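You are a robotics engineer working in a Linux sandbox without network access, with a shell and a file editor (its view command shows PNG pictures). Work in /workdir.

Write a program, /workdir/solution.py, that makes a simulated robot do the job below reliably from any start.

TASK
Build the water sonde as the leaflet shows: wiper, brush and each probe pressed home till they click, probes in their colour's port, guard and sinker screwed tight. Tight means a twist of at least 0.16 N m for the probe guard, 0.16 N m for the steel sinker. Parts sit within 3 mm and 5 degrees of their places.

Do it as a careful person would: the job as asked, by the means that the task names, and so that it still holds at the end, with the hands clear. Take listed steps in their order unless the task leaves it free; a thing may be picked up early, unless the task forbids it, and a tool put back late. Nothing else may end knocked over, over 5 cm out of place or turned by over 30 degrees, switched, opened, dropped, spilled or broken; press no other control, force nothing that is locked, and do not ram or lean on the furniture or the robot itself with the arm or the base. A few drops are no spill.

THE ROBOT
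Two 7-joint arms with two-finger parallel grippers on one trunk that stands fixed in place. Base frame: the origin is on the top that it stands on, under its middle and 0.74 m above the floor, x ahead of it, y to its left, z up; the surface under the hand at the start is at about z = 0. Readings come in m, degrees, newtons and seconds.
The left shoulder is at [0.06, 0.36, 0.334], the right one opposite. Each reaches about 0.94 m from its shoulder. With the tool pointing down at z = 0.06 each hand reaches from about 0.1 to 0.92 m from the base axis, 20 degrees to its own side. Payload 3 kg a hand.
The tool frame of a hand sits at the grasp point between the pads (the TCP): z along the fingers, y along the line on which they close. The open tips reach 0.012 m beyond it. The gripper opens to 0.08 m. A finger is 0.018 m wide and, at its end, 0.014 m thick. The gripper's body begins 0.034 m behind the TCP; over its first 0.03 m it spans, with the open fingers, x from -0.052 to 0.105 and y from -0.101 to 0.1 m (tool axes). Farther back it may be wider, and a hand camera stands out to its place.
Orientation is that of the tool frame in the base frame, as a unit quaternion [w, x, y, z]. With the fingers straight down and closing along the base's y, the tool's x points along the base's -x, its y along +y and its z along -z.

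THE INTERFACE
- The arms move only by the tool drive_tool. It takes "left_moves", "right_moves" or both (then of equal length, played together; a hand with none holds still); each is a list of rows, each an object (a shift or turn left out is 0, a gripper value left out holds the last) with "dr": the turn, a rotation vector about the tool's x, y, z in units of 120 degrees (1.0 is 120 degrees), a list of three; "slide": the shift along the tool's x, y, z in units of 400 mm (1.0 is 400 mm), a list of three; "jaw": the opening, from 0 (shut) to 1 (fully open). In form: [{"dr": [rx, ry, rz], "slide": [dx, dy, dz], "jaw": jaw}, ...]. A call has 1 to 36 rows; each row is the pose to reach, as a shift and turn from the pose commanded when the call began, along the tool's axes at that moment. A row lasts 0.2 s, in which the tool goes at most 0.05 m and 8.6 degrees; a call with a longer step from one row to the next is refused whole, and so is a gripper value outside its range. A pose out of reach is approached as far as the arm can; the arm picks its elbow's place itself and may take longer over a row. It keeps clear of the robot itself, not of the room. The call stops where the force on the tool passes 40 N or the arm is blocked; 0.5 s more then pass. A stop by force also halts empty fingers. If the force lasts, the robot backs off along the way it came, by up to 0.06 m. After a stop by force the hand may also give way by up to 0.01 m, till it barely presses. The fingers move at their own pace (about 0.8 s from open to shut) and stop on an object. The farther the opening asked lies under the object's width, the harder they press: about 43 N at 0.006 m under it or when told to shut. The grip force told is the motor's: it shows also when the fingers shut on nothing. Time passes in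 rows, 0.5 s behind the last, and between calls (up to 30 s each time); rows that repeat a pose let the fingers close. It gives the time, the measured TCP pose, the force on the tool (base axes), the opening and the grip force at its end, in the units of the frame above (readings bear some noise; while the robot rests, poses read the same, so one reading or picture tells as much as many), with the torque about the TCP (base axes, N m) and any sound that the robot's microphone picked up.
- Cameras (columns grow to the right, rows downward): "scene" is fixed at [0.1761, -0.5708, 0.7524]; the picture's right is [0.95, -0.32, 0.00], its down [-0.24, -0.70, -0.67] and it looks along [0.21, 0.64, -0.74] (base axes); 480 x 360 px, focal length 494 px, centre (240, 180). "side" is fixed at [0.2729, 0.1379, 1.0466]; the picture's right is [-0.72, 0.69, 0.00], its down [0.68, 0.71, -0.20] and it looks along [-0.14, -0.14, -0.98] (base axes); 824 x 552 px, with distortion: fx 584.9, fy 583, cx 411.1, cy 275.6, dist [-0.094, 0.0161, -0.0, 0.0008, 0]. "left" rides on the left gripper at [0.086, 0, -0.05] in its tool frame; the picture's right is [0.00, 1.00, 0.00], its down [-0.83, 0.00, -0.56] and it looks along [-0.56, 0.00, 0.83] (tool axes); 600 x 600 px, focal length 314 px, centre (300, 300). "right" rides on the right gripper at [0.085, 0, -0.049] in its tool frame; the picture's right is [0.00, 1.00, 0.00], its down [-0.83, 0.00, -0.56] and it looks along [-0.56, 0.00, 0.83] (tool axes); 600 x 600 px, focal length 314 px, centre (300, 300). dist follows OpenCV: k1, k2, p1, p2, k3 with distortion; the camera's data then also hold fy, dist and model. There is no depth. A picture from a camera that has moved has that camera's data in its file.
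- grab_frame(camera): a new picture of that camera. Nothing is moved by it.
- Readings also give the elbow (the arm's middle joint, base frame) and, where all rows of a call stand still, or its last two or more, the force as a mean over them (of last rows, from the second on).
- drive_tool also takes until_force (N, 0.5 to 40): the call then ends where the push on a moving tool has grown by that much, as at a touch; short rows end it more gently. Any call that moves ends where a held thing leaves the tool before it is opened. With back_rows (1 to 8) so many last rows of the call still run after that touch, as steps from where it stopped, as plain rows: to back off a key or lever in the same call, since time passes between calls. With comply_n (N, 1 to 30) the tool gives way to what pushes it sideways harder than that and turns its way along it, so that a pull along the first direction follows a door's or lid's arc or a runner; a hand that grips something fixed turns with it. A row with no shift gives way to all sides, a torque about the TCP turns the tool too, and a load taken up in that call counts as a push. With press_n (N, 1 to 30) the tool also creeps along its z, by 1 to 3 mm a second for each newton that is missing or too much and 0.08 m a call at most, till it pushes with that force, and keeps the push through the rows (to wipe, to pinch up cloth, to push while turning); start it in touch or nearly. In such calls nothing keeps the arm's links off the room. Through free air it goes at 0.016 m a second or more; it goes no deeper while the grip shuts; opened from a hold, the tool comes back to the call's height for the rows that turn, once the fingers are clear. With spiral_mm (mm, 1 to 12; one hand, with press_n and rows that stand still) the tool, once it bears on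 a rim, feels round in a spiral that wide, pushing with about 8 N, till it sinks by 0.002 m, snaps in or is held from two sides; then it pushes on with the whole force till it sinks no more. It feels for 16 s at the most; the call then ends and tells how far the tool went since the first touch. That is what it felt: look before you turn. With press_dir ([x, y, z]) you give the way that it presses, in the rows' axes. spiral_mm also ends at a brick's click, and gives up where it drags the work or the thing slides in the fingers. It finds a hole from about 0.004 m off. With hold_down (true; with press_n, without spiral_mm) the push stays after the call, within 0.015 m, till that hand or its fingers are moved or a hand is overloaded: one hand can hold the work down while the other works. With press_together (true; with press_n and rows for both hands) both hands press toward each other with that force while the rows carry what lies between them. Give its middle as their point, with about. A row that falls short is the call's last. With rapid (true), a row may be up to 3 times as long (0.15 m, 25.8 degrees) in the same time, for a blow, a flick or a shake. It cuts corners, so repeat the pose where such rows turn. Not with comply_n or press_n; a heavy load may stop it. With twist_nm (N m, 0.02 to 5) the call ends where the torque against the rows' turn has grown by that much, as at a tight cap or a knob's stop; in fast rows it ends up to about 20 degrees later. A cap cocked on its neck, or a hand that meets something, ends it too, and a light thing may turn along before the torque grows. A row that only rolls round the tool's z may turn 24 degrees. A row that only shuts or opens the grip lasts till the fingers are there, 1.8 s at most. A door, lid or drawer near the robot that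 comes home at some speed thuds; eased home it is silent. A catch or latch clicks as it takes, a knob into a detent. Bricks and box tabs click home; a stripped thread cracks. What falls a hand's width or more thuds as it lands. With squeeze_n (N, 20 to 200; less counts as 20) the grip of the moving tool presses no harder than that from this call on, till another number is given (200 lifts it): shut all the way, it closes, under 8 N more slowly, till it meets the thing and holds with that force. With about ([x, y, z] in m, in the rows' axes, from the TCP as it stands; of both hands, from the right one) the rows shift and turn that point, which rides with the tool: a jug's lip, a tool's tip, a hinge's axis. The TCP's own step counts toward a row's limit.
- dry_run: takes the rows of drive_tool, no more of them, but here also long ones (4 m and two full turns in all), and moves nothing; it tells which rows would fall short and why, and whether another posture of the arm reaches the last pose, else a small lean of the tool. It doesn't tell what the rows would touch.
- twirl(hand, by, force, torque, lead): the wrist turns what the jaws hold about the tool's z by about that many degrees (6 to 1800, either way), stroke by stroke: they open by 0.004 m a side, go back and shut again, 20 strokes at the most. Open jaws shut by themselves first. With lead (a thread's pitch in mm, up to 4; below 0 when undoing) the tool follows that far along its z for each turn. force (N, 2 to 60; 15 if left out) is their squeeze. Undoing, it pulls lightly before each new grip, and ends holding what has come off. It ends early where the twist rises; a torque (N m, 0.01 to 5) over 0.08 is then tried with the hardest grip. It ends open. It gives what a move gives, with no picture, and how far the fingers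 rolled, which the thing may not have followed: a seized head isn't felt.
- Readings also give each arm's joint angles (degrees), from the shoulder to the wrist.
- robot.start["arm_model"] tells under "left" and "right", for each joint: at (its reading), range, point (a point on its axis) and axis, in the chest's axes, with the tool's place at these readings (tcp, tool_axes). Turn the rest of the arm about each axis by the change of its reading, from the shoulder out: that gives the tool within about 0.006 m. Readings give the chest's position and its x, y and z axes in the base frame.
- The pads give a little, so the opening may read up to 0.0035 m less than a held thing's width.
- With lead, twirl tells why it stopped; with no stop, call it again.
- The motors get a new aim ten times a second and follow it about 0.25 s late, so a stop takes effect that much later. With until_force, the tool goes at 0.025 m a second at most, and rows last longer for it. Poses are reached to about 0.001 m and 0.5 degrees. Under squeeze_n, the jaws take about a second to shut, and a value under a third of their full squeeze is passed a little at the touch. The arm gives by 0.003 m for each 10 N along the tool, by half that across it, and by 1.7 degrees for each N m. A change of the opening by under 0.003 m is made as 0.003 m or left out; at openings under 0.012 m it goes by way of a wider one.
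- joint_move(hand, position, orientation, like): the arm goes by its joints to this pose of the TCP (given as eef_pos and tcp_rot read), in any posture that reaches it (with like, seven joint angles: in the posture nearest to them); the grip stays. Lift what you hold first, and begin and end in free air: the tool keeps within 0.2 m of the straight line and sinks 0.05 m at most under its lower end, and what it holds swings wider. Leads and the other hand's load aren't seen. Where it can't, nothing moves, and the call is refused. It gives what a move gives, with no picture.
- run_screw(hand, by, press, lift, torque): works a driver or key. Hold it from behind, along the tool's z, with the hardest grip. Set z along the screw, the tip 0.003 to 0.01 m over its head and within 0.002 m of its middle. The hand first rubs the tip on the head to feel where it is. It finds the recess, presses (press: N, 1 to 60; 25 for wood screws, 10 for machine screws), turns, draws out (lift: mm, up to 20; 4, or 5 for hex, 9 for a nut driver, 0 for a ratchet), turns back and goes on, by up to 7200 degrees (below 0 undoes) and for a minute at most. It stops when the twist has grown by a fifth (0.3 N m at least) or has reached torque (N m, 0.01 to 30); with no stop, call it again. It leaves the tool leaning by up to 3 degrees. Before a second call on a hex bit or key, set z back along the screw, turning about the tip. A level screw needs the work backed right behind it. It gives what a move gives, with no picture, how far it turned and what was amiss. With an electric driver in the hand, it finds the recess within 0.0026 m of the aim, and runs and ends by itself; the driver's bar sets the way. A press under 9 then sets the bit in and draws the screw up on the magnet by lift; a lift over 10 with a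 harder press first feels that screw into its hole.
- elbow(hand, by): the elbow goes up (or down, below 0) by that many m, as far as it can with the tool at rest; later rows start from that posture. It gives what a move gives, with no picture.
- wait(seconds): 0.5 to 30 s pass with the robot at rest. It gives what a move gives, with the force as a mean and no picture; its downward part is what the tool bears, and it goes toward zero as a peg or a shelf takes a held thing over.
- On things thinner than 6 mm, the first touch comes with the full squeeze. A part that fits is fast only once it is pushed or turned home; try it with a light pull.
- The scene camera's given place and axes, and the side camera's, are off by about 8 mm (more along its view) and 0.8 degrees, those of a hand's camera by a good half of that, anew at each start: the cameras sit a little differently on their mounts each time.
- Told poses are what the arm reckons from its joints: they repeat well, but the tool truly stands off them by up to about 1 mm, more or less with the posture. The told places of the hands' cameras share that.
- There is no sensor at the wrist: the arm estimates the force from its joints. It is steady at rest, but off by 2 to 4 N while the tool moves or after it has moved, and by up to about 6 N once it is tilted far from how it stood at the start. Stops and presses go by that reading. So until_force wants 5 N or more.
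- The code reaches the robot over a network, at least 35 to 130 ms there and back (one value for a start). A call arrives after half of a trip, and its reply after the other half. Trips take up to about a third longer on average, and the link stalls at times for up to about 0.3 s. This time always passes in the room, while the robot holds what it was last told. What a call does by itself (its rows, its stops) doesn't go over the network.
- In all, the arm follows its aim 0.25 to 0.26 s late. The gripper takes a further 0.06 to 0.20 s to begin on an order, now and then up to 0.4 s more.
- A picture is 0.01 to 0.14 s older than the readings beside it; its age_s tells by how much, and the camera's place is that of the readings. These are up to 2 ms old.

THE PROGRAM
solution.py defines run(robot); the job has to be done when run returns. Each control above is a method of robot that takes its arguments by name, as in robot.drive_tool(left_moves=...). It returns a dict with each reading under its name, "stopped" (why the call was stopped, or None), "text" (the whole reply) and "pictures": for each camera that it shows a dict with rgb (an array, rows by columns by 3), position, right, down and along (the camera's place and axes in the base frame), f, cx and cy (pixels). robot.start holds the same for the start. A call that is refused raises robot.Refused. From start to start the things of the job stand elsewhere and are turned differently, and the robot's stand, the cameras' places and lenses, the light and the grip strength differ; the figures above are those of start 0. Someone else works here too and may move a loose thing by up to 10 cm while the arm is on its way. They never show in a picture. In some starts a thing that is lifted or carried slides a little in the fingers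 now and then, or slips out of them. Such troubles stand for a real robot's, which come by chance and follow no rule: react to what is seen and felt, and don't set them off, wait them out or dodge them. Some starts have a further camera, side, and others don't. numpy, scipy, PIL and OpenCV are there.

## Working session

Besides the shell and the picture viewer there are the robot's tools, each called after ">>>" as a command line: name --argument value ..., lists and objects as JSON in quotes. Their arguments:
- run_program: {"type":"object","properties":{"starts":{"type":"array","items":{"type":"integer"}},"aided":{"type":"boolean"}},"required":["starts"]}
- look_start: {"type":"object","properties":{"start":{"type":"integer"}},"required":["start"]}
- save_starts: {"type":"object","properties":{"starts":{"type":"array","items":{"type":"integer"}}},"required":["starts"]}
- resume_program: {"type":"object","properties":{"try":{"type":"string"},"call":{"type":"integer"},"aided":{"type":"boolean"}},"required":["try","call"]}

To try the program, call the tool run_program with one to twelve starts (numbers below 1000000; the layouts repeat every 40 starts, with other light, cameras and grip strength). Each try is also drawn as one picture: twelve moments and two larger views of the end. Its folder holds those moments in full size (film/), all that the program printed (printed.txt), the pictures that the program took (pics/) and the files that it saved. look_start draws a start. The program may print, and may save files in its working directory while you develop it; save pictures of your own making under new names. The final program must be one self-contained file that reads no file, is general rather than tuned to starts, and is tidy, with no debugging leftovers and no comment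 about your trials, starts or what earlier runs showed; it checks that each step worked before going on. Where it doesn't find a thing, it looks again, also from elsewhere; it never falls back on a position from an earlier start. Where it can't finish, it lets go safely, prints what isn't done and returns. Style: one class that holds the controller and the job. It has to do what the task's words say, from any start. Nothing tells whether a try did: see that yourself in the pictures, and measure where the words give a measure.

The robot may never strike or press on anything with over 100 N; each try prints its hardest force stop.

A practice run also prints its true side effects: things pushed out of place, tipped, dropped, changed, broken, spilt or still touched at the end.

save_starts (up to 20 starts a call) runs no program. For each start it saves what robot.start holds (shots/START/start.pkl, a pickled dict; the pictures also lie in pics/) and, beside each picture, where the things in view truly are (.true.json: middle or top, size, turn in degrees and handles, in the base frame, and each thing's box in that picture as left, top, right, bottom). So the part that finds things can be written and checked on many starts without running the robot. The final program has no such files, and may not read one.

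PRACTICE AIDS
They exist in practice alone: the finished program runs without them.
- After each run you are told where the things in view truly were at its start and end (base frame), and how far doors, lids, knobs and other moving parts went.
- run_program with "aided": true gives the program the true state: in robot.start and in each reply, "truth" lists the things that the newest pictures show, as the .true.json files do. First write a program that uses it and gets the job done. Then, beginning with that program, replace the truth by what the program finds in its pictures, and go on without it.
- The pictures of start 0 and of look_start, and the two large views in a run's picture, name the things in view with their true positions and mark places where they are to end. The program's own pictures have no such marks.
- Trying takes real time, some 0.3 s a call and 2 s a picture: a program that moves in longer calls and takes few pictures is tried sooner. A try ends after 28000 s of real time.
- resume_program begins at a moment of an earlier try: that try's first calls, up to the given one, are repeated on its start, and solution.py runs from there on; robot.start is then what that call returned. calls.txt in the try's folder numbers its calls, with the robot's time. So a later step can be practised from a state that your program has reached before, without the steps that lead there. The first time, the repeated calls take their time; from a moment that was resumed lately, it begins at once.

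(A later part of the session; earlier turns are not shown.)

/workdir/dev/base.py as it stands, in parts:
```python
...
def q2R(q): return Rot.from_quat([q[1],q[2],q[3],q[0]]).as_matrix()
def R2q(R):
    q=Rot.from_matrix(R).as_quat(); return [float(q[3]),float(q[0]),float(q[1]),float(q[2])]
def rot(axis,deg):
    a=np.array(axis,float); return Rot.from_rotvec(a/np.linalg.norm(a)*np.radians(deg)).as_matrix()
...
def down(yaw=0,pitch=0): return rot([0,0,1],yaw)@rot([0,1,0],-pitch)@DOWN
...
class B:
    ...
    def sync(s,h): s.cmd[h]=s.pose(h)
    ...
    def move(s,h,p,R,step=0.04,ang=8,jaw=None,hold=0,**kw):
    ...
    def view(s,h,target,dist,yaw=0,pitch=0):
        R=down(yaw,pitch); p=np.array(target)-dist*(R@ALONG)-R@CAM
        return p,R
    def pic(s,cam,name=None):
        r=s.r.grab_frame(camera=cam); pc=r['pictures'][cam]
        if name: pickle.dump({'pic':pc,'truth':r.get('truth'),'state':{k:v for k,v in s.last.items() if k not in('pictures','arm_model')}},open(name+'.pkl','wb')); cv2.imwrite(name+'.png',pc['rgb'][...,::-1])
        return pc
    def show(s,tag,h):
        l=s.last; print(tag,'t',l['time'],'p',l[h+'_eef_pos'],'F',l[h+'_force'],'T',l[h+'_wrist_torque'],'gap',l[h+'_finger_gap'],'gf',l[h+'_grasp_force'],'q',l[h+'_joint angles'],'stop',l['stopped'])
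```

View /tmp/m.png

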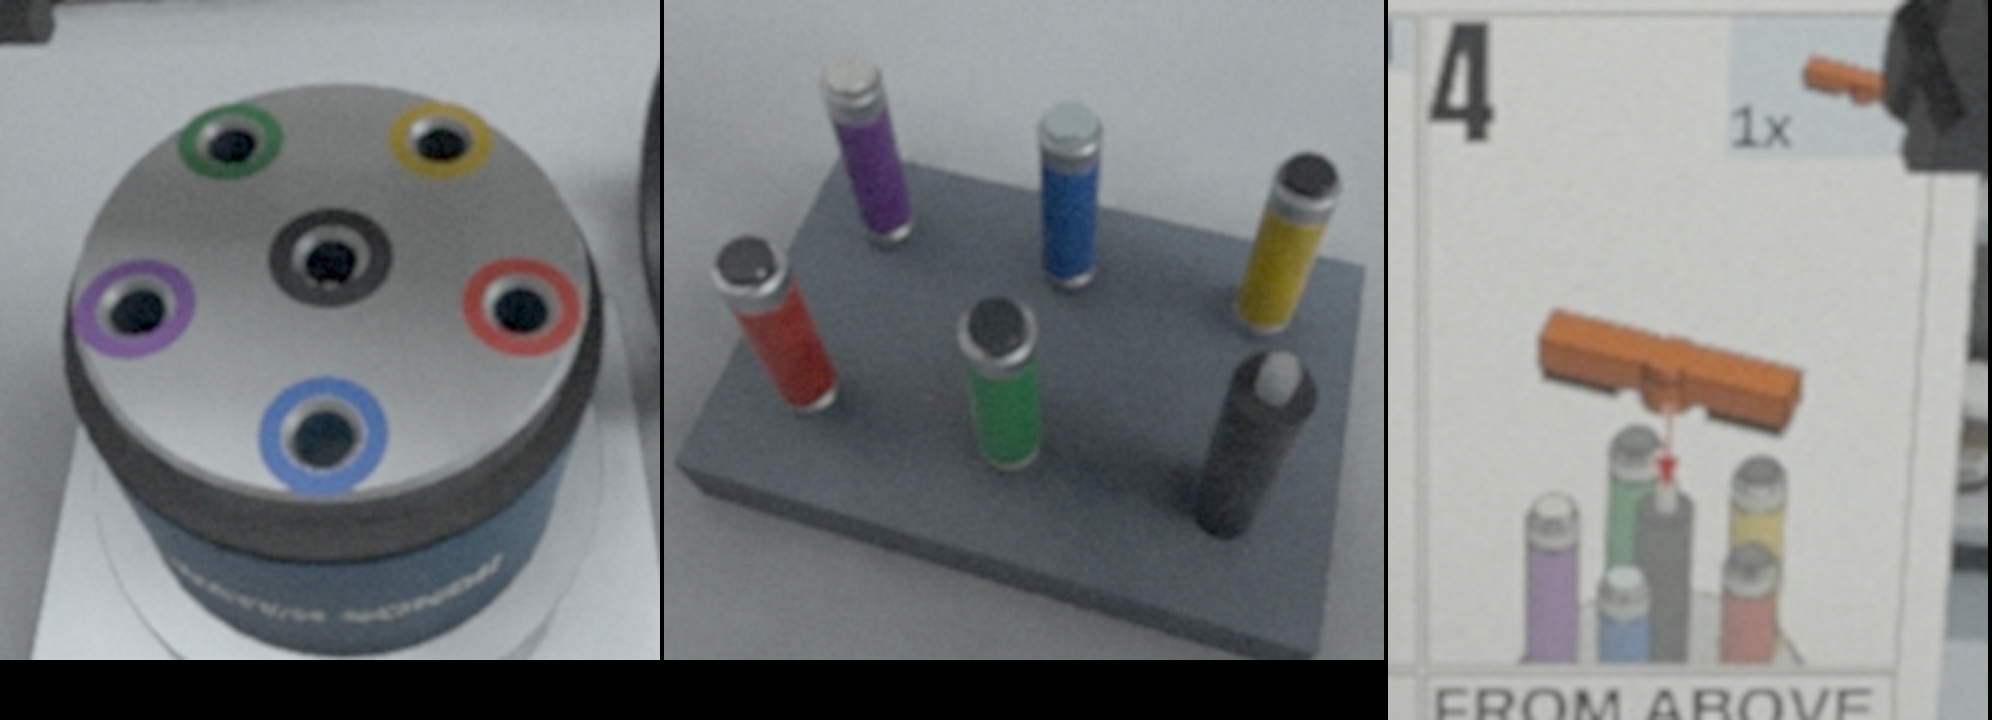

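View /tmp/m2.png

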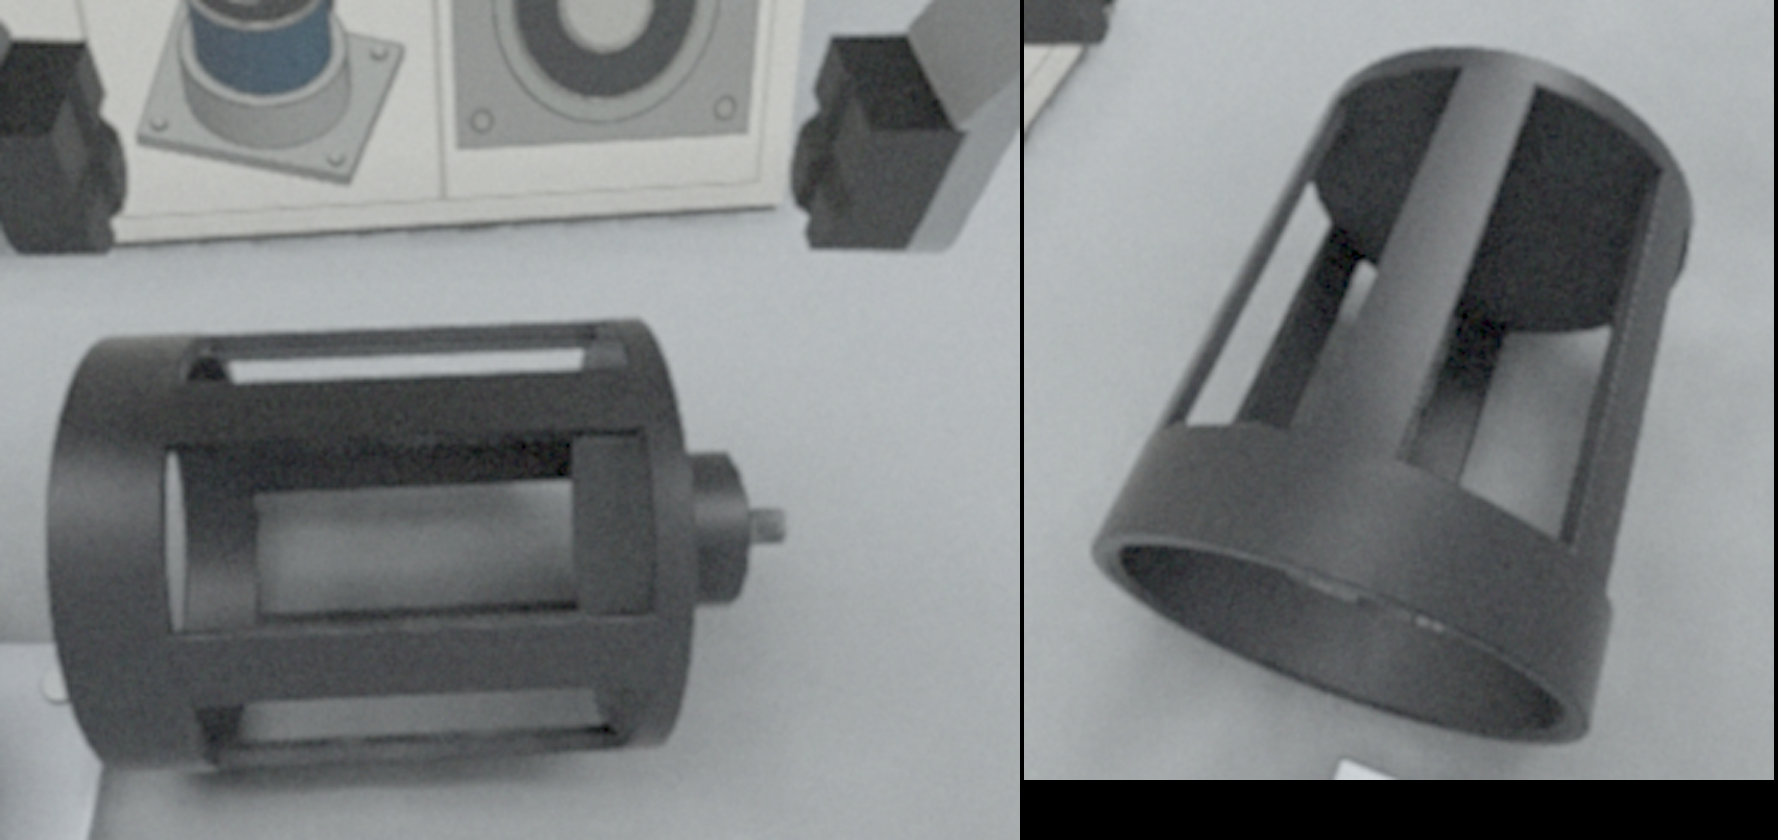

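```bash
cd /workdir; cat > /tmp/a.py <<'E'
import pickle,numpy as np,sys
sys.path.insert(0,'dev')
from base import *
np.set_printoptions(precision=4,suppress=True,linewidth=200)
for s in range(0,40):
    d=pickle.load(open(f'shots/{s}/start.pkl','rb'))
    o=f'{s} '
    for h in('left','right'):
        pc=d['pictures'][h]; R=q2R(d[h+'_tcp_rot']); p=np.array(d[h+'_eef_pos'])
        o+=f"{R.T@(pc['position']-p)} {R.T@pc['along']} f{pc['f']} {pc['rgb'].shape[0]} {'dist' in pc} | "
    pc=d['pictures']['scene']; t=-pc['position'][2]/pc['along'][2]
    o+=f"scene f{pc['f']} {pc['rgb'].shape[:2]} {'dist' in pc} aim {(pc['position']+t*pc['along'])[:2]} sh {d['arm_model']['right']['point'][0]}"
    print(o)
E
python3 /tmp/a.py | cut -c1-250
```

```text
0 [ 0.087  -0.0005 -0.0502] [-0.562  -0.0002  0.8272] f313.8 600 False | [ 0.0847  0.0002 -0.049 ] [-0.5617  0.0006  0.8274] f313.8 600 False | scene f494.5 (360, 480) False aim [0.3916 0.0731] sh [0.06, -0.36, 0.0]
1 [ 0.087   0.0009 -0.0502] [-0.5626  0.0005  0.8267] f313.8 600 False | [ 0.0869 -0.0007 -0.0502] [-0.5632  0.0019  0.8264] f313.8 600 False | scene f386.3 (360, 480) False aim [0.2031 0.0082] sh [0.06, -0.36, 0.0]
2 [ 0.0863  0.0014 -0.0499] [-0.5628  0.0004  0.8266] f313.8 600 False | [ 0.0868 -0.0004 -0.0507] [-0.5623  0.001   0.827 ] f313.8 600 False | scene f413.2 (360, 480) False aim [-0.0326 -0.1751] sh [0.06, -0.36, 0.0]
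3 [ 0.0875  0.0004 -0.05  ] [-0.5628  0.0005  0.8266] f313.8 600 False | [ 0.0855 -0.0002 -0.0507] [-0.5628  0.0011  0.8266] f313.8 600 False | scene f494.5 (360, 480) False aim [0.5669 0.1313] sh [0.06, -0.36, 0.0]
4 [ 0.0872  0.0006 -0.0501] [-0.5625  0.0004  0.8269] f313.8 600 False | [ 0.0858 -0.0007 -0.0508] [-0.5622  0.      0.827 ] f313.8 600 False | scene f467.3 (360, 480) False aim [ 0.4747 -0.138 ] sh [0.06, -0.36, 0.0]
5 [ 0.0859 -0.0009 -0.0502] [-0.5624  0.0002  0.8268] f313.8 600 False | [ 0.086   0.0006 -0.0503] [-0.5632  0.      0.8263] f313.8 600 False | scene f453.7 (360, 480) False aim [ 0.2451 -0.0021] sh [0.06, -0.36, 0.0]
6 [ 0.0866  0.0008 -0.0501] [-0.5616 -0.0005  0.8274] f313.8 600 False | [ 0.0865 -0.0006 -0.0507] [-0.5622 -0.0002  0.827 ] f313.8 600 False | scene f189.2 (360, 480) False aim [ 0.177  -0.2171] sh [0.06, -0.36, 0.0]
7 [ 0.0861  0.0011 -0.0501] [-0.5629  0.      0.8265] f313.8 600 False | [ 0.0866 -0.0005 -0.0505] [-0.5621  0.0004  0.827 ] f313.8 600 False | scene f446.1 (360, 480) False aim [ 0.4165 -0.2409] sh [0.06, -0.36, 0.0]
8 [ 0.0872 -0.0001 -0.0503] [-0.5631  0.0001  0.8264] f313.8 600 False | [ 0.0853 -0.0006 -0.0505] [-0.5632  0.0019  0.8264] f313.8 600 False | scene f421.3 (360, 480) False aim [0.3071 0.1659] sh [0.06, -0.36, 0.0]
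9 [ 0.0862 -0.0014 -0.05  ] [-0.5631 -0.0013  0.8264] f313.8 600 False | [ 0.0859  0.0006 -0.0507] [-0.5618 -0.0007  0.8272] f313.8 600 False | scene f494.5 (360, 480) False aim [ 0.3723 -0.3405] sh [0.06, -0.36, 0.0]
10 [ 0.0871 -0.001  -0.0503] [-0.5608 -0.0004  0.828 ] f313.8 600 False | [ 0.0852  0.0002 -0.0505] [-0.5611 -0.0011  0.8278] f313.8 600 False | scene f494.5 (360, 480) False aim [0.1645 0.0982] sh [0.06, -0.36, 0.0]
11 [ 0.0858 -0.001  -0.0498] [-0.5626  0.0004  0.8268] f313.8 600 False | [ 0.0859  0.001  -0.0506] [-0.5624  0.0008  0.8269] f313.8 600 False | scene f494.5 (360, 480) False aim [0.4152 0.0289] sh [0.06, -0.36, 0.0]
12 [ 0.0859 -0.0016 -0.0498] [-0.561  -0.0002  0.8279] f313.8 600 False | [ 0.0859  0.0009 -0.0506] [-0.5616 -0.0015  0.8274] f313.8 600 False | scene f485.2 (360, 480) False aim [0.1753 0.0092] sh [0.06, -0.36, 0.0]
13 [ 0.0873 -0.0007 -0.0504] [-0.5624 -0.0008  0.8268] f313.8 600 False | [ 0.0854  0.0001 -0.0507] [-0.5627 -0.0002  0.8267] f313.8 600 False | scene f429.9 (360, 480) False aim [0.4094 0.1745] sh [0.06, -0.36, 0.0]
14 [ 0.0851  0.0005 -0.0504] [-0.5615  0.0001  0.8275] f313.8 600 False | [ 0.087   0.0006 -0.0507] [-0.5618 -0.0003  0.8273] f313.8 600 False | scene f396.6 (360, 480) False aim [ 0.4438 -0.3276] sh [0.06, -0.36, 0.0]
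15 [ 0.0871 -0.0009 -0.0501] [-0.5633  0.0009  0.8262] f313.8 600 False | [ 0.0853 -0.0002 -0.0507] [-0.5631  0.0007  0.8264] f313.8 600 False | scene f400.8 (360, 480) False aim [0.2388 0.1085] sh [0.06, -0.36, 0.0]
16 [ 0.0847  0.0001 -0.0501] [-0.5624  0.0015  0.8268] f313.8 600 False | [ 0.0871  0.0006 -0.0505] [-0.5622  0.0014  0.8269] f313.8 600 False | scene f406.2 (360, 480) False aim [0.3973 0.1509] sh [0.06, -0.36, 0.0]
17 [ 0.0872  0.0008 -0.05  ] [-0.5643  0.      0.8256] f313.8 600 False | [ 0.0861 -0.0008 -0.0505] [-0.5644  0.0013  0.8255] f313.8 600 False | scene f433.8 (360, 480) False aim [0.3366 0.2052] sh [0.06, -0.36, 0.0]
18 [ 0.087   0.0005 -0.0501] [-0.5606  0.0006  0.8282] f313.8 600 False | [ 0.0859 -0.0007 -0.0505] [-0.5595 -0.0001  0.8288] f313.8 600 False | scene f463.5 (360, 480) False aim [0.3107 0.0202] sh [0.06, -0.36, 0.0]
19 [ 0.0862  0.0008 -0.0501] [-0.561   0.      0.8278] f313.8 600 False | [ 0.0865 -0.0005 -0.0505] [-0.561   0.0001  0.8278] f313.8 600 False | scene f494.5 (360, 480) False aim [ 0.3752 -0.177 ] sh [0.06, -0.36, 0.0]
20 [ 0.0854 -0.0008 -0.0503] [-0.5624  0.0004  0.8268] f313.8 600 False | [ 0.0863  0.0009 -0.0509] [-0.5621  0.0007  0.827 ] f313.8 600 False | scene f457.9 (360, 480) False aim [ 0.3741 -0.1891] sh [0.06, -0.36, 0.0]
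21 [ 0.087   0.0006 -0.0502] [-0.5615 -0.0022  0.8275] f313.8 600 False | [ 0.0872 -0.0007 -0.0499] [-0.5612 -0.0013  0.8277] f313.8 600 False | scene f486.2 (360, 480) False aim [0.5154 0.2697] sh [0.06, -0.36, 0.0]
22 [ 0.086  -0.0015 -0.0503] [-0.562  -0.0005  0.8271] f313.8 600 False | [ 0.0858  0.0008 -0.0506] [-0.5626  0.0002  0.8268] f313.8 600 False | scene f494.5 (360, 480) False aim [0.5091 0.0546] sh [0.06, -0.36, 0.0]
23 [ 0.0839 -0.0007 -0.0481] [-0.5622  0.0022  0.827 ] f313.8 600 False | [ 0.0863  0.0003 -0.0508] [-0.563   0.0021  0.8264] f313.8 600 False | scene f479.2 (360, 480) False aim [0.1921 0.0983] sh [0.06, -0.36, 0.0]
24 [ 0.0857  0.0007 -0.0502] [-0.5619  0.0008  0.8272] f313.8 600 False | [ 0.0866 -0.0003 -0.0505] [-0.5619  0.0003  0.8273] f313.8 600 False | scene f483.6 (360, 480) False aim [0.6145 0.1461] sh [0.06, -0.36, 0.0]
25 [ 0.0858 -0.0005 -0.0506] [-0.5607  0.0018  0.8279] f313.8 600 False | [ 0.0862  0.0005 -0.0506] [-0.5613  0.0024  0.8277] f313.8 600 False | scene f427.3 (360, 480) False aim [0.1525 0.0202] sh [0.06, -0.36, 0.0]
26 [ 0.0854  0.0009 -0.0501] [-0.563   0.      0.8265] f313.8 600 False | [ 0.087  -0.0002 -0.0505] [-0.5634  0.0013  0.8262] f313.8 600 False | scene f419.4 (360, 480) False aim [0.1849 0.1305] sh [0.06, -0.36, 0.0]
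27 [ 0.0858  0.0011 -0.0503] [-0.5624 -0.0002  0.8269] f313.8 600 False | [ 0.0865 -0.0004 -0.0506] [-0.5616  0.0006  0.8274] f313.8 600 False | scene f420.7 (360, 480) False aim [0.2312 0.0178] sh [0.06, -0.36, 0.0]
28 [ 0.0855  0.0011 -0.0498] [-0.5623  0.0009  0.827 ] f313.8 600 False | [ 0.0849 -0.0007 -0.0479] [-0.563   0.001   0.8265] f313.8 600 False | scene f399.5 (360, 480) False aim [0.078  0.0746] sh [0.06, -0.36, 0.0]
29 [ 0.0871 -0.0005 -0.05  ] [-0.5612 -0.0005  0.8277] f313.8 600 False | [ 0.0859 -0.0003 -0.0502] [-0.5623 -0.0001  0.8269] f313.8 600 False | scene f494.5 (360, 480) False aim [ 0.2147 -0.0095] sh [0.06, -0.36, 0.0]
30 [ 0.0862 -0.0013 -0.0501] [-0.5624  0.0002  0.8269] f313.8 600 False | [ 0.0855  0.001  -0.0508] [-0.5619 -0.0008  0.8272] f313.8 600 False | scene f413.7 (360, 480) False aim [0.3592 0.1407] sh [0.06, -0.36, 0.0]
31 [ 0.0856 -0.0008 -0.0503] [-0.5625  0.0011  0.8267] f313.8 600 False | [ 0.0863  0.0009 -0.0507] [-0.5626  0.0014  0.8267] f313.8 600 False | scene f427.9 (360, 480) False aim [0.4257 0.0183] sh [0.06, -0.36, 0.0]
32 [ 0.086   0.0008 -0.05  ] [-0.5636 -0.0009  0.8261] f313.8 600 False | [ 0.0865 -0.0005 -0.0508] [-0.5637  0.0001  0.826 ] f313.8 600 False | scene f405.2 (360, 480) False aim [0.239  0.1179] sh [0.06, -0.36, 0.0]
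33 [ 0.0866  0.0005 -0.0486] [-0.5614 -0.0002  0.8276] f313.8 600 False | [ 0.0861 -0.0007 -0.0503] [-0.562  -0.0003  0.8271] f313.8 600 False | scene f359.2 (360, 480) False aim [ 0.3228 -0.1297] sh [0.06, -0.36, 0.0]
34 [ 0.0861 -0.0007 -0.0503] [-0.5626  0.0013  0.8267] f313.8 600 False | [ 0.0857  0.0003 -0.0507] [-0.5634  0.001   0.8262] f313.8 600 False | scene f461.6 (360, 480) False aim [ 0.3619 -0.0341] sh [0.06, -0.36, 0.0]
35 [ 0.0868 -0.001  -0.0503] [-0.5634  0.0001  0.8262] f313.8 600 False | [ 0.0858  0.     -0.0506] [-0.5627  0.0007  0.8266] f313.8 600 False | scene f371.6 (360, 480) False aim [ 0.2205 -0.0119] sh [0.06, -0.36, 0.0]
36 [ 0.087   0.0008 -0.0504] [-0.5636  0.0009  0.826 ] f313.8 600 False | [ 0.0861 -0.0005 -0.0506] [-0.5642 -0.0003  0.8257] f313.8 600 False | scene f461.6 (360, 480) False aim [0.3655 0.1022] sh [0.06, -0.36, 0.0]
37 [ 0.0853 -0.0009 -0.0502] [-0.562   0.0003  0.8272] f313.8 600 False | [ 0.0866  0.0009 -0.0504] [-0.5619  0.0008  0.8273] f313.8 600 False | scene f494.5 (360, 480) False aim [ 0.1943 -0.1182] sh [0.06, -0.36, 0.0]
38 [ 0.0871  0.0003 -0.0503] [-0.5622  0.001   0.827 ] f313.8 600 False | [ 0.0858 -0.0004 -0.0504] [-0.5633  0.0011  0.8263] f313.8 600 False | scene f422.5 (360, 480) False aim [ 0.4276 -0.0431] sh [0.06, -0.36, 0.0]
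39 [ 0.0852  0.001  -0.0503] [-0.5606 -0.0001  0.8281] f313.8 600 False | [ 0.0871 -0.0001 -0.0507] [-0.5619 -0.0009  0.8271] f313.8 600 False | scene f494.5 (360, 480) False aim [0.2967 0.1898] sh [0.06, -0.36, 0.0]
```

```bash
cd /workdir; cat > /tmp/a.py <<'E'
import pickle,numpy as np,sys,glob
sys.path.insert(0,'dev')
from base import *
np.set_printoptions(precision=4,suppress=True,linewidth=200)
for f in sorted(glob.glob('runs/004_start0/*.pkl')):
    d=pickle.load(open(f,'rb')); pc=d['pic']; st=d['state']; h='right'
    R=q2R(st[h+'_tcp_rot']); p=np.array(st[h+'_eef_pos'])
    print(f[-9:],R.T@(pc['position']-p),R.T@pc['along'],R.T@pc['right'],pc['age_s'],st[h+'_tcp_rot'])
# FK check
d=pickle.load(open('shots/0/start.pkl','rb'))
def fk(m,q):
    T=np.eye(4)
    for a,p,ax,qq in zip(m['at'],m['point'],m['axis'],q):
        A=np.eye(4); A[:3,:3]=rot(ax,qq-a); A[:3,3]=p-A[:3,:3]@p; T=T@A
    return T
for h in('left','right'):
    m=d['arm_model'][h]
    T=np.eye(4); q0=np.zeros(7)
    for i in range(7):
        print(h,i,(T[:3,:3]@m['point'][i]+T[:3,3]),T[:3,:3]@m['axis'][i])
        A=np.eye(4); A[:3,:3]=rot(m['axis'][i],-m['at'][i]); A[:3,3]=m['point'][i]-A[:3,:3]@m['point'][i]; T=T@A
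    print(T[:3,:3]@m['tcp']+T[:3,3], T[:3,:3]@np.array(m['tool_axes']).T)
m=d['arm_model']['right']
for f in sorted(glob.glob('runs/004_start0/*.pkl')):
    st=pickle.load(open(f,'rb'))['state']; T=fk(m,st['right_joint angles'])
    print(T[:3,:3]@m['tcp']+T[:3,3]+[0,0,0.334]-st['right_eef_pos'], st['right_elbow'])
E
python3 /tmp/a.py | cut -c1-250
```

```text
leaf0.pkl [ 0.0845  0.0001 -0.0489] [-0.562   0.0005  0.8271] [0.0018 1.     0.0006] 0.033 [0.129, -0.043, 0.991, 0.005]
leaf1.pkl [ 0.0843  0.0003 -0.0492] [-0.5614 -0.      0.8275] [0.002  1.     0.0013] 0.041 [0.13, -0.043, 0.991, 0.006]
leaf2.pkl [ 0.0848  0.0005 -0.0494] [-0.5618 -0.001   0.8273] [0.0007 1.     0.0017] 0.036 [0.13, -0.044, 0.99, 0.007]
t0/v0.pkl [ 0.0847  0.0002 -0.0493] [-0.5625  0.0011  0.8269] [ 0.0017  1.     -0.0002] 0.057 [-0.001, 0.001, 1.0, 0.0]
t0/v1.pkl [ 0.0848  0.0002 -0.0496] [-0.5621 -0.0021  0.8272] [-0.0007  1.      0.0022] 0.028 [-0.215, -0.002, 0.977, 0.0]
t0/v2.pkl [ 0.0846 -0.0006 -0.0491] [-0.561   0.0012  0.8279] [ 0.0014  1.     -0.0004] 0.034 [0.0, -0.258, 0.966, 0.0]
t0/v3.pkl [ 0.0844  0.0007 -0.0487] [-0.5591 -0.0035  0.829 ] [-0.003   1.      0.0023] 0.044 [0.001, -0.001, 1.0, 0.0]
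t0/v4.pkl [ 0.0847  0.0003 -0.0493] [-0.5631  0.001   0.8264] [0.0019 1.     0.    ] 0.043 [-0.002, 0.574, 0.819, -0.002]
t0/v5.pkl [ 0.0844  0.0005 -0.0493] [-0.5617 -0.0004  0.8274] [-0.0004  1.      0.0004] 0.042 [-0.002, -0.001, 1.0, -0.003]
t0/v6.pkl [ 0.0848  0.0003 -0.0493] [-0.5623  0.0008  0.8268] [ 0.0008  1.     -0.0005] 0.054 [-0.132, -0.001, 0.991, -0.003]
left 0 [0.06 0.36 0.  ] [ 0.  0. -1.]
left 1 [0.06 0.36 0.  ] [-0.  1.  0.]
left 2 [0.06   0.36   0.3161] [-0.0001 -0.     -1.    ]
left 3 [0.1425 0.36   0.316 ] [-0.0001  1.     -0.0001]
left 4 [0.06   0.3601 0.7001] [-0.0001 -0.0001 -1.    ]
left 5 [0.06   0.3601 0.7001] [-0.0001  1.     -0.0001]
left 6 [-0.028   0.36    0.8071] [-0.     -0.0001 -1.    ]
[-0.0279  0.36    0.9071] [[ 1.     -0.      0.    ]
 [ 0.      1.      0.0001]
 [-0.     -0.0001  1.    ]]
right 0 [ 0.06 -0.36  0.  ] [0. 0. 1.]
right 1 [ 0.06 -0.36  0.  ] [-0.0001  1.      0.    ]
right 2 [ 0.06  -0.36   0.316] [0. 0. 1.]
right 3 [ 0.1425 -0.36    0.316 ] [-0.0001  1.     -0.    ]
right 4 [ 0.06 -0.36  0.7 ] [-0.  0.  1.]
right 5 [ 0.06 -0.36  0.7 ] [-0.0002  1.     -0.    ]
right 6 [-0.028 -0.36   0.807] [-0.0001  0.0001  1.    ]
[-0.0281 -0.3599  0.907 ] [[ 1.     -0.0001 -0.0001]
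 [ 0.0001  1.      0.0001]
 [ 0.0001 -0.0001  1.    ]]
[0.0003 0.0005 0.0007] [0.1599, -0.27, 0.6321]
[ 0.0002 -0.0004 -0.0004] [0.109, -0.3151, 0.6539]
[-0.     -0.      0.0004] [0.0589, -0.352, 0.661]
[-0.0003  0.0002  0.    ] [0.0952, -0.299, 0.6531]
[ 0.0003 -0.0003  0.0002] [0.1181, -0.298, 0.6489]
[-0.0008  0.0005  0.0005] [0.1169, -0.2311, 0.6289]
[ 0.0003 -0.      0.0004] [0.079, -0.3369, 0.659]
[ 0.0001 -0.0002 -0.0002] [0.0801, -0.3211, 0.6579]
[ 0.0001  0.0001 -0.0003] [-0.2512, -0.264, 0.3071]
[-0.0002  0.0004 -0.0001] [-0.174, -0.202, 0.4979]
```

```bash
cd /workdir; cat > dev/kin.py <<'E'
SH={'left':np.array([0.06,0.36,0.334]),'right':np.array([0.06,-0.36,0.334])}
SG={'left':np.array([-1,1,-1,1,-1,1,-1.]),'right':np.ones(7)}
LIM=np.array([[-164.0,164.0],[-99.0,99.0],[-164.0,164.0],[6.0,174.0],[-164.0,164.0],[-33.0,179.0],[-209.0,119.0]])
UP=np.array([0.0825,0,0.316]); FO=np.array([-0.0825,0,0.384]); TO=np.array([-0.088,0,0.207])
def Rz(a):
    a=np.asarray(a,float); c,s=np.cos(a),np.sin(a); M=np.zeros(a.shape+(3,3)); M[...,0,0]=c;M[...,1,1]=c;M[...,0,1]=-s;M[...,1,0]=s;M[...,2,2]=1; return M
def Ry(a):
    a=np.asarray(a,float); c,s=np.cos(a),np.sin(a); M=np.zeros(a.shape+(3,3)); M[...,0,0]=c;M[...,2,2]=c;M[...,0,2]=s;M[...,2,0]=-s;M[...,1,1]=1; return M
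def fk(h,q):
    q=np.radians(np.atleast_2d(q)*SG[h])
    R3=Rz(q[:,0])@Ry(q[:,1])@Rz(q[:,2]); E=SH[h]+R3@UP; R4=R3@Ry(q[:,3]); W=E+R4@FO; R6=R4@Rz(q[:,4])@Ry(q[:,5])
    return E,W,W+R6@TO,R6@Rz(q[:,6])
def ik(h,p,R,step=3):
    q7=np.radians(np.arange(LIM[6,0],LIM[6,1],step))*SG[h][6]
    R6=R@Rz(-q7); v=p-R6@TO-SH[h]; d2=(v**2).sum(1)
    c=(d2-UP@UP-FO@FO)/(2*np.linalg.norm(UP)*np.linalg.norm(FO))
    with np.errstate(invalid='ignore'):
        q4=np.arccos(c)+np.arctan2(UP[0],UP[2])-np.arctan2(FO[0],FO[2])
        v4=Ry(-q4)@UP+FO; v6=np.einsum('nji,nj->ni',R6,v)
        sp=np.arccos(v4[:,2]/np.hypot(v6[:,0],v6[:,2]))
    out=[]
    for sg in(1,-1):
        q6=sg*sp-np.arctan2(v6[:,0],v6[:,2]); w=np.einsum('nij,nj->ni',Ry(q6),v6)
        q5=np.arctan2(0*q6,v4[:,0])-np.arctan2(w[:,1],w[:,0])
        R3=R6@Ry(-q6)@Rz(-q5)@Ry(-q4)
        for s2 in(1,-1):
            q=np.stack([np.arctan2(s2*R3[:,1,2],s2*R3[:,0,2]),s2*np.arccos(np.clip(R3[:,2,2],-1,1)),np.arctan2(s2*R3[:,2,1],-s2*R3[:,2,0]),q4,q5,q6,q7],1)
            q=np.degrees(q)*SG[h]; mid=LIM.mean(1); out.append((q-mid+180)%360-180+mid)
    q=np.vstack(out); q=q[np.isfinite(q).all(1)]
    return q[((q>LIM[:,0])&(q<LIM[:,1])).all(1)]
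def best(h,p,R,margin=6):
    q=ik(h,np.array(p,float),R)
    if not len(q): return None
    m=np.minimum(q-LIM[:,0],LIM[:,1]-q)
    E=fk(h,q)[0]
    cost=(np.clip(25-m,0,None)**2).sum(1)/100+(q[:,2]/60)**2+(q[:,4]/90)**2-3*E[:,2]
    cost[m.min(1)<margin]+=100
    return q[cost.argmin()]
def jm(b,h,p,R,q=None):
    q=best(h,p,R) if q is None else q
    b.last=b.r.joint_move(hand=h,position=[float(x) for x in p],orientation=R2q(R),like=[float(x) for x in q]); b.cmd[h]=(np.array(p,float),R)
    if b.last['stopped']: b.sync(h)
    return q
E
cat > dev/ex2.py <<'E'
def run(robot):
    b=B(robot); np.set_printoptions(precision=1,suppress=True,linewidth=200)
    S=np.array([0.295,0.008,0.09]); k=0
    for h,park in (('right',[0.3,-0.55,0.4]),('left',[0.3,0.55,0.4])):
        for yaw,pitch,d in [(0,0,0.15),(-60,0,0.15),(-120,0,0.15),(-60,-20,0.17),(0,-25,0.2),(60,0,0.15),(100,0,0.15),(0,0,0.25)]:
            if h=='left': yaw=-yaw
            p,R=b.view(h,S,d,yaw,pitch)
            try:
                q=jm(b,h,p+[0,0,0.06],R); print(q); b.show('j',h); b.move(h,p,R,hold=2); b.show('v',h); b.pic(h,f'c{h}{k}'); k+=1
                b.move(h,p+[0,0,0.06],R)
            except robot.Refused as e: print('refused',e)
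        if h=='right':
            for nm,t,d,yaw,pitch in [('rack',[0.182,0.168,0.06],0.16,40,0),('rack',[0.182,0.168,0.06],0.16,-20,0),('guard',[0.354,-0.145,0.04],0.16,0,-10),('guard',[0.354,-0.18,0.04],0.16,90,0),('guard',[0.354,-0.145,0.04],0.25,0,-30)]:
                p,R=b.view(h,t,d,yaw,pitch); jm(b,h,p+[0,0,0.1],R); b.move(h,p,R,hold=2); b.show('v',h); b.pic(h,f'{nm}{k}'); k+=1; b.move(h,p+[0,0,0.1],R)
        else:
            for nm,t,d,yaw,pitch in [('brush',[0.186,-0.161,0.008],0.11,-140,0),('brush',[0.186,-0.161,0.008],0.11,-55,0),('sinker',[0.207,-0.021,0.01],0.2,-90,10)]:
                p,R=b.view(h,t,d,yaw,pitch); jm(b,h,p+[0,0,0.15],R); b.move(h,p,R,hold=2); b.show('v',h); b.pic(h,f'{nm}{k}'); k+=1; b.move(h,p+[0,0,0.15],R)
        jm(b,h,park,down()); b.pic('scene',f'scene{h}'); b.pic('side',f'side{h}')
E
cat dev/base.py dev/kin.py dev/ex2.py > solution.py; python3 -c "
from solution import *
q=np.array([33.5,-23.5,12.2,138.3,5.2,64.6,42.5])
for h in('right','left'):
  E,W,p,R=fk(h,q); print(p,E); Q=ik(h,p[0],R[0]); print(len(Q),abs(fk(h,Q)[2]-p).max(),abs(fk(h,Q)[3]-R).max(),best(h,p[0],R[0]))
"
```

```text
[[ 0.34983818 -0.05080515  0.36025362]] [[ 0.00696869 -0.37419337  0.65594484]]
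67 6.661338147750939e-16 1.3652273755937472e-15 [ 43.93936279 -22.97135968   2.70570254 138.34953681   1.01092539
  64.39045666  46.        ]
[[0.34983818 0.05080515 0.36025362]] [[0.00696869 0.37419337 0.65594484]]
67 4.996003610813204e-16 1.1667777204474317e-15 [ 43.93936279 -22.97135968   2.70570254 138.34953681   1.01092539
  64.39045666  46.        ]
```

>>> run_program --starts '[0]'

```text
start 0: the program crashed; ended at 48 s after 33 calls; force stops 0; side effects: none; picture: runs/005_start0/film.png
truly, at the start (base frame, m): wiper motor middle [0.17, 0.113, 0.052], turned -76.0 degrees; acidity probe middle [0.206, 0.174, 0.047], turned -76.0 degrees; conductivity probe middle [0.146, 0.211, 0.047], turned -76.0 degrees; oxygen probe middle [0.218, 0.125, 0.047], turned -76.0 degrees; turbidity probe middle [0.158, 0.162, 0.047], turned -76.0 degrees; nitrate probe middle [0.195, 0.222, 0.047], turned -76.0 degrees; wiper brush middle [0.186, -0.161, 0.008], turned 125.0 degrees; probe guard middle [0.354, -0.145, 0.043], turned -6.0 degrees; steel sinker middle [0.207, -0.021, 0.011], turned 79.0 degrees; leaflet middle [0.585, -0.033, 0.133], turned -85.0 degrees; bleed knob middle [0.39, 0.46, 0.01], turned -90.0 degrees; vacuum gauge middle [0.4, 0.55, 0.017], turned -90.0 degrees; cartridge block middle [0.27, 0.51, 0.009], turned -90.0 degrees
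truly, at the end (base frame, m): wiper motor middle [0.17, 0.113, 0.052], turned -76.0 degrees; acidity probe middle [0.206, 0.174, 0.047], turned -76.0 degrees; conductivity probe middle [0.146, 0.211, 0.047], turned -76.0 degrees; oxygen probe middle [0.218, 0.125, 0.047], turned -76.0 degrees; turbidity probe middle [0.158, 0.162, 0.047], turned -76.0 degrees; nitrate probe middle [0.195, 0.222, 0.047], turned -76.0 degrees; wiper brush middle [0.186, -0.161, 0.008], turned 125.0 degrees; probe guard middle [0.354, -0.145, 0.043], turned -6.0 degrees; steel sinker middle [0.207, -0.021, 0.011], turned 79.0 degrees; probe block middle [0.182, 0.168, 0.011], turned -76.0 degrees; bleed knob middle [0.39, 0.46, 0.01], turned -90.0 degrees; vacuum gauge middle [0.4, 0.55, 0.017], turned -90.0 degrees; flow valve middle [0.245, 0.441, 0.025], turned -90.0 degrees; leaflet middle [0.585, -0.033, 0.133], turned -85.0 degrees; flow valve middle [0.245, 0.487, 0.025], turned -90.0 degrees; cartridge block middle [0.27, 0.51, 0.009], turned -90.0 degrees
, 0.1791] F [1.0, 0.8, -0.1] T [0.02, 0.2, 0.43] gap 0.08 gf 0.2 q [52.2, -6.3, 0.3, 153.5, 38.2, 30.6, 79.3] stop None
[ 10.7  -3.   36.7 130.   21.   71.3  37. ]
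j t 31.2 p [0.3199, 0.0079, 0.2664] F [0.5, -0.2, -0.1] T [0.02, 0.19, 0.08] gap 0.08 gf 0.0 q [12.8, -2.8, 34.7, 129.9, 20.6, 71.4, 37.0] stop None
v t 32.6 p [0.3189, 0.0083, 0.2063] F [0.4, 0.1, -1.1] T [0.01, 0.2, 0.08] gap 0.08 gf 0.2 q [13.5, 3.8, 35.1, 133.3, 18.5, 61.9, 37.4] stop None
[ 60.5  -9.4  -3.1 147.   -0.7  42.4  -2. ]
j t 35.9 p [0.2954, 0.0093, 0.2246] F [0.1, -0.7, 1.1] T [0.1, 0.03, 0.25] gap 0.08 gf 0.1 q [59.0, -9.3, -1.6, 146.7, -0.2, 42.8, -2.6] stop None
v t 37.2 p [0.2956, 0.009, 0.1643] F [0.9, 1.4, 1.0] T [-0.08, 0.0, 0.24] gap 0.08 gf 0.0 q [58.5, -1.4, -1.0, 149.1, -0.4, 32.3, -2.2] stop None
[ 65.5  -9.5  -8.  147.   -2.   42.5 -41. ]
j t 40.0 p [0.295, 0.0094, 0.2244] F [-0.3, 0.5, 1.4] T [-0.04, 0.11, 0.22] gap 0.08 gf 0.0 q [60.6, -9.5, -3.1, 147.0, -0.9, 42.4, -42.0] stop None
v t 41.4 p [0.295, 0.0089, 0.1645] F [-0.7, 0.8, 1.0] T [-0.15, 0.11, 0.3] gap 0.08 gf 0.0 q [60.2, -1.4, -2.7, 149.2, -0.4, 32.2, -42.3] stop None
[ 64.1 -22.4  -0.2 145.9  -0.1  56.5  64. ]
j t 45.8 p [0.2398, 0.008, 0.3074] F [0.4, -0.1, 0.4] T [0.04, 0.13, 0.02] gap 0.08 gf 0.1 q [65.7, -22.6, -1.7, 146.1, -0.9, 56.2, 64.7] stop None
v t 47.2 p [0.2396, 0.0074, 0.2475] F [-0.4, 0.7, 0.9] T [0.05, -0.01, -0.03] gap 0.08 gf 0.0 q [65.1, -17.0, -1.1, 150.8, -0.6, 46.2, 64.3] stop None
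Traceback (most recent call last):
  File "solution.py", line 102, in run
    p,R=b.view(h,t,d,yaw,pitch); jm(b,h,p+[0,0,0.1],R); b.move(h,p,R,hold=2); b.show('v',h); b.pic(h,f'{nm}{k}'); k+=1; b.move(h,p+[0,0,0.1],R)
                                 ~~^^^^^^^^^^^^^^^^^^^
  File "solution.py", line 86, in jm
    b.last=b.r.joint_move(hand=h,position=[float(x) for x in p],orientation=R2q(R),like=[float(x) for x in q]); b.cmd[h]=(np.array(p,float),R)
           ~~~~~~~~~~~~~~^^^^^^^^^^^^^^^^^^^^^^^^^^^^^^^^^^^^^^^^^^^^^^^^^^^^^^^^^^^^^^^^^^^^^^^^^^^^^^^^^^^^^
Refused: it found no way there; nothing moved
```

```bash
cd /workdir; python3 - <<'E'
s=open('dev/ex2.py').read()
s=s.replace("    for h,park in","    jm(b,'left',[0.3,0.55,0.4],down())\n    for h,park in")
s=s.replace("p,R=b.view(h,t,d,yaw,pitch); jm(b,h,p+[0,0,0.1],R);","p,R=b.view(h,t,d,yaw,pitch)\n                try: jm(b,h,p+[0,0,0.1],R)\n                except robot.Refused as e: print(nm,e); continue\n               ")
s=s.replace("p,R=b.view(h,t,d,yaw,pitch); jm(b,h,p+[0,0,0.15],R);","p,R=b.view(h,t,d,yaw,pitch)\n                try: jm(b,h,p+[0,0,0.15],R)\n                except robot.Refused as e: print(nm,e); continue\n               ")
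open('dev/ex2.py','w').write(s)
E
cat dev/base.py dev/kin.py dev/ex2.py > solution.py
```

```text
(no output)
```

>>> run_program --starts '[0]' --aided true

```text
start 0: the program ran to its end; ended at 138 s after 97 calls; force stops 0; side effects: none; picture: runs/006_start0/film.png
truly, at the start (base frame, m): wiper motor middle [0.17, 0.113, 0.052], turned -76.0 degrees; acidity probe middle [0.206, 0.174, 0.047], turned -76.0 degrees; conductivity probe middle [0.146, 0.211, 0.047], turned -76.0 degrees; oxygen probe middle [0.218, 0.125, 0.047], turned -76.0 degrees; turbidity probe middle [0.158, 0.162, 0.047], turned -76.0 degrees; nitrate probe middle [0.195, 0.222, 0.047], turned -76.0 degrees; wiper brush middle [0.186, -0.161, 0.008], turned 125.0 degrees; probe guard middle [0.354, -0.145, 0.043], turned -6.0 degrees; steel sinker middle [0.207, -0.021, 0.011], turned 79.0 degrees; leaflet middle [0.585, -0.033, 0.133], turned -85.0 degrees; bleed knob middle [0.39, 0.46, 0.01], turned -90.0 degrees; vacuum gauge middle [0.4, 0.55, 0.017], turned -90.0 degrees; cartridge block middle [0.27, 0.51, 0.009], turned -90.0 degrees
truly, at the end (base frame, m): wiper motor middle [0.17, 0.113, 0.052], turned -76.0 degrees; acidity probe middle [0.206, 0.174, 0.047], turned -76.0 degrees; conductivity probe middle [0.146, 0.211, 0.047], turned -76.0 degrees; oxygen probe middle [0.218, 0.125, 0.047], turned -76.0 degrees; turbidity probe middle [0.158, 0.162, 0.047], turned -76.0 degrees; nitrate probe middle [0.195, 0.222, 0.047], turned -76.0 degrees; wiper brush middle [0.266, -0.138, 0.008], turned 123.0 degrees; probe guard middle [0.354, -0.145, 0.043], turned -6.0 degrees; steel sinker middle [0.207, -0.021, 0.011], turned 79.0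 degrees; extraction cartridge middle [0.295, 0.487, 0.047], turned -90.0 degrees; extraction cartridge middle [0.295, 0.441, 0.047], turned -90.0 degrees; flow valve middle [0.245, 0.533, 0.025], turned -90.0 degrees; flow valve middle [0.245, 0.487, 0.025], turned -90.0 degrees; flow valve middle [0.245, 0.441, 0.025], turned -90.0 degrees; cartridge block middle [0.27, 0.51, 0.009], turned -90.0 degrees
 0.01, 0.08] gap 0.08 gf 0.1 q [-10.6, -9.3, 69.0, 151.3, 16.1, 33.3, 104.3] stop None
[  63.6  -12.1   -7.5  149.8   -2.3   42.3 -182. ]
j t 91.6 p [0.2947, 0.0095, 0.225] F [-0.2, 0.4, 0.2] T [-0.04, 0.18, 0.09] gap 0.08 gf 0.0 q [62.6, -12.3, -6.6, 149.9, -2.0, 42.2, -182.4] stop None
v t 93.0 p [0.2945, 0.0093, 0.1642] F [-0.3, 0.0, -0.3] T [0.08, 0.15, 0.01] gap 0.08 gf 0.0 q [62.6, -3.7, -6.5, 152.1, -0.7, 31.5, -183.3] stop None
[ 44.6 -17.    4.4 153.9  31.8  40.9  85. ]
j t 101.1 p [0.3056, 0.0264, 0.2392] F [2.2, -1.0, -0.1] T [0.15, 0.18, -0.1] gap 0.08 gf 0.0 q [42.3, -17.0, 6.8, 153.7, 32.5, 41.3, 84.6] stop None
v t 102.5 p [0.306, 0.0267, 0.1788] F [0.9, -0.2, -0.4] T [0.21, 0.14, 0.07] gap 0.08 gf 0.2 q [44.1, -8.0, 7.0, 155.1, 39.5, 31.7, 77.2] stop None
[ 42.5  -4.3   4.  132.3  19.2  70.9  37. ]
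j t 105.5 p [0.3194, 0.0082, 0.2665] F [-0.1, 0.4, 0.8] T [0.07, -0.03, 0.1] gap 0.08 gf 0.1 q [43.2, -4.3, 3.3, 132.3, 19.2, 70.9, 36.9] stop None
v t 106.9 p [0.32, 0.0082, 0.2059] F [-0.5, -0.3, 0.7] T [0.03, 0.02, 0.01] gap 0.08 gf 0.0 q [43.1, 1.4, 3.9, 135.4, 20.3, 62.4, 34.4] stop None
[ 50.6 -11.7   5.8 149.4   1.7  42.3  -5. ]
j t 109.7 p [0.2958, 0.0065, 0.2241] F [-1.0, 0.3, 0.5] T [-0.02, -0.07, -0.04] gap 0.08 gf 0.0 q [47.6, -11.7, 8.9, 149.3, 2.5, 42.2, -5.5] stop None
v t 111.1 p [0.2958, 0.0071, 0.1648] F [-0.6, -0.8, 0.5] T [0.14, -0.03, 0.02] gap 0.08 gf 0.0 q [46.8, -3.5, 9.6, 151.6, 0.9, 31.8, -4.3] stop None
[ 54.7 -11.7   1.7 149.4   0.5  42.3 -44. ]
j t 113.9 p [0.2946, 0.0066, 0.2244] F [-0.5, -0.6, 0.2] T [0.18, 0.08, -0.07] gap 0.08 gf 0.1 q [54.6, -11.7, 1.8, 149.5, 0.5, 42.2, -43.9] stop None
v t 115.3 p [0.2952, 0.0068, 0.1642] F [-0.9, 0.1, 0.4] T [-0.02, -0.03, 0.11] gap 0.08 gf 0.0 q [54.1, -3.4, 2.3, 151.6, 0.2, 31.7, -43.6] stop None
[ 65.7 -25.1  -2.7 148.2  -1.3  56.9  64. ]
j t 119.7 p [0.2396, 0.0083, 0.3071] F [0.1, -0.1, -1.4] T [0.08, 0.14, 0.03] gap 0.08 gf 0.2 q [67.6, -25.2, -4.4, 148.3, -2.5, 56.9, 64.9] stop None
v t 121.1 p [0.2399, 0.0083, 0.2471] F [-0.8, -1.0, 0.3] T [0.06, 0.07, 0.01] gap 0.08 gf 0.0 q [66.9, -19.5, -4.0, 153.2, -2.2, 46.4, 64.4] stop None
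v t 127.7 p [0.1682, -0.1757, 0.0491] F [-0.2, 0.5, 0.0] T [-0.07, 0.07, 0.02] gap 0.08 gf 0.0 q [78.4, 28.7, 0.2, 126.8, -0.4, 24.3, -61.1] stop None
brush it found no way there; nothing moved
v t 133.1 p [0.2069, 0.0255, 0.1192] F [-0.2, -1.2, -0.2] T [0.12, 0.03, 0.03] gap 0.08 gf 0.1 q [57.6, -4.0, 13.5, 166.7, 29.2, 8.8, -47.6] stop None
```

```bash
cd /workdir; grep -v '^[jv] t' runs/006_start0/printed.txt | cut -c1-150; cat > dev/grid.py <<'E'
import sys,cv2,numpy as np
# grid.py out cols scale files...
out,cols,sc=sys.argv[1],int(sys.argv[2]),float(sys.argv[3]); ims=[]
for f in sys.argv[4:]:
    im=cv2.imread(f)
    if im.shape[:2]==(600,600): im=im[::-1,::-1]
    im=np.ascontiguousarray(cv2.resize(im,None,fx=sc,fy=sc,interpolation=cv2.INTER_AREA)); cv2.putText(im,f.split('/')[-1][:-4],(3,16),0,0.55,(0,255,255),1); ims.append(im)
h=max(i.shape[0] for i in ims);w=max(i.shape[1] for i in ims); M=np.zeros(((len(ims)+cols-1)//cols*h,cols*w,3),np.uint8)
for k,i in enumerate(ims): M[k//cols*h:k//cols*h+i.shape[0],k%cols*w:k%cols*w+i.shape[1]]=i
cv2.imwrite(out,M)
E
python3 dev/grid.py /tmp/m.png 6 0.5 $(ls -v runs/006_start0/*.png | grep -v -e film -e scene -e side)
```

```text
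[ 61.1  -9.5  -3.8 147.   -0.9  42.4  58. ]
[ -6.9 -21.8  65.2 146.   27.5  47.   97. ]
[  60.4   -9.8   -3.   147.4   -0.8   42.4 -182. ]
[ 52.2 -14.9  -1.7 152.2  29.6  39.3  88. ]
[ 10.7  -3.   36.7 130.   21.   71.3  37. ]
[ 60.5  -9.4  -3.1 147.   -0.7  42.4  -2. ]
[ 65.5  -9.5  -8.  147.   -2.   42.5 -41. ]
[ 64.1 -22.4  -0.2 145.9  -0.1  56.5  64. ]
rack it found no way there; nothing moved
[ 51.2 -11.8   5.1 149.4   1.5  42.3  55. ]
[ -0.9 -21.7  58.4 148.6  25.9  46.2  97. ]
[  63.6  -12.1   -7.5  149.8   -2.3   42.3 -182. ]
[ 44.6 -17.    4.4 153.9  31.8  40.9  85. ]
[ 42.5  -4.3   4.  132.3  19.2  70.9  37. ]
[ 50.6 -11.7   5.8 149.4   1.7  42.3  -5. ]
[ 54.7 -11.7   1.7 149.4   0.5  42.3 -44. ]
[ 65.7 -25.1  -2.7 148.2  -1.3  56.9  64. ]
brush it found no way there; nothing moved
```

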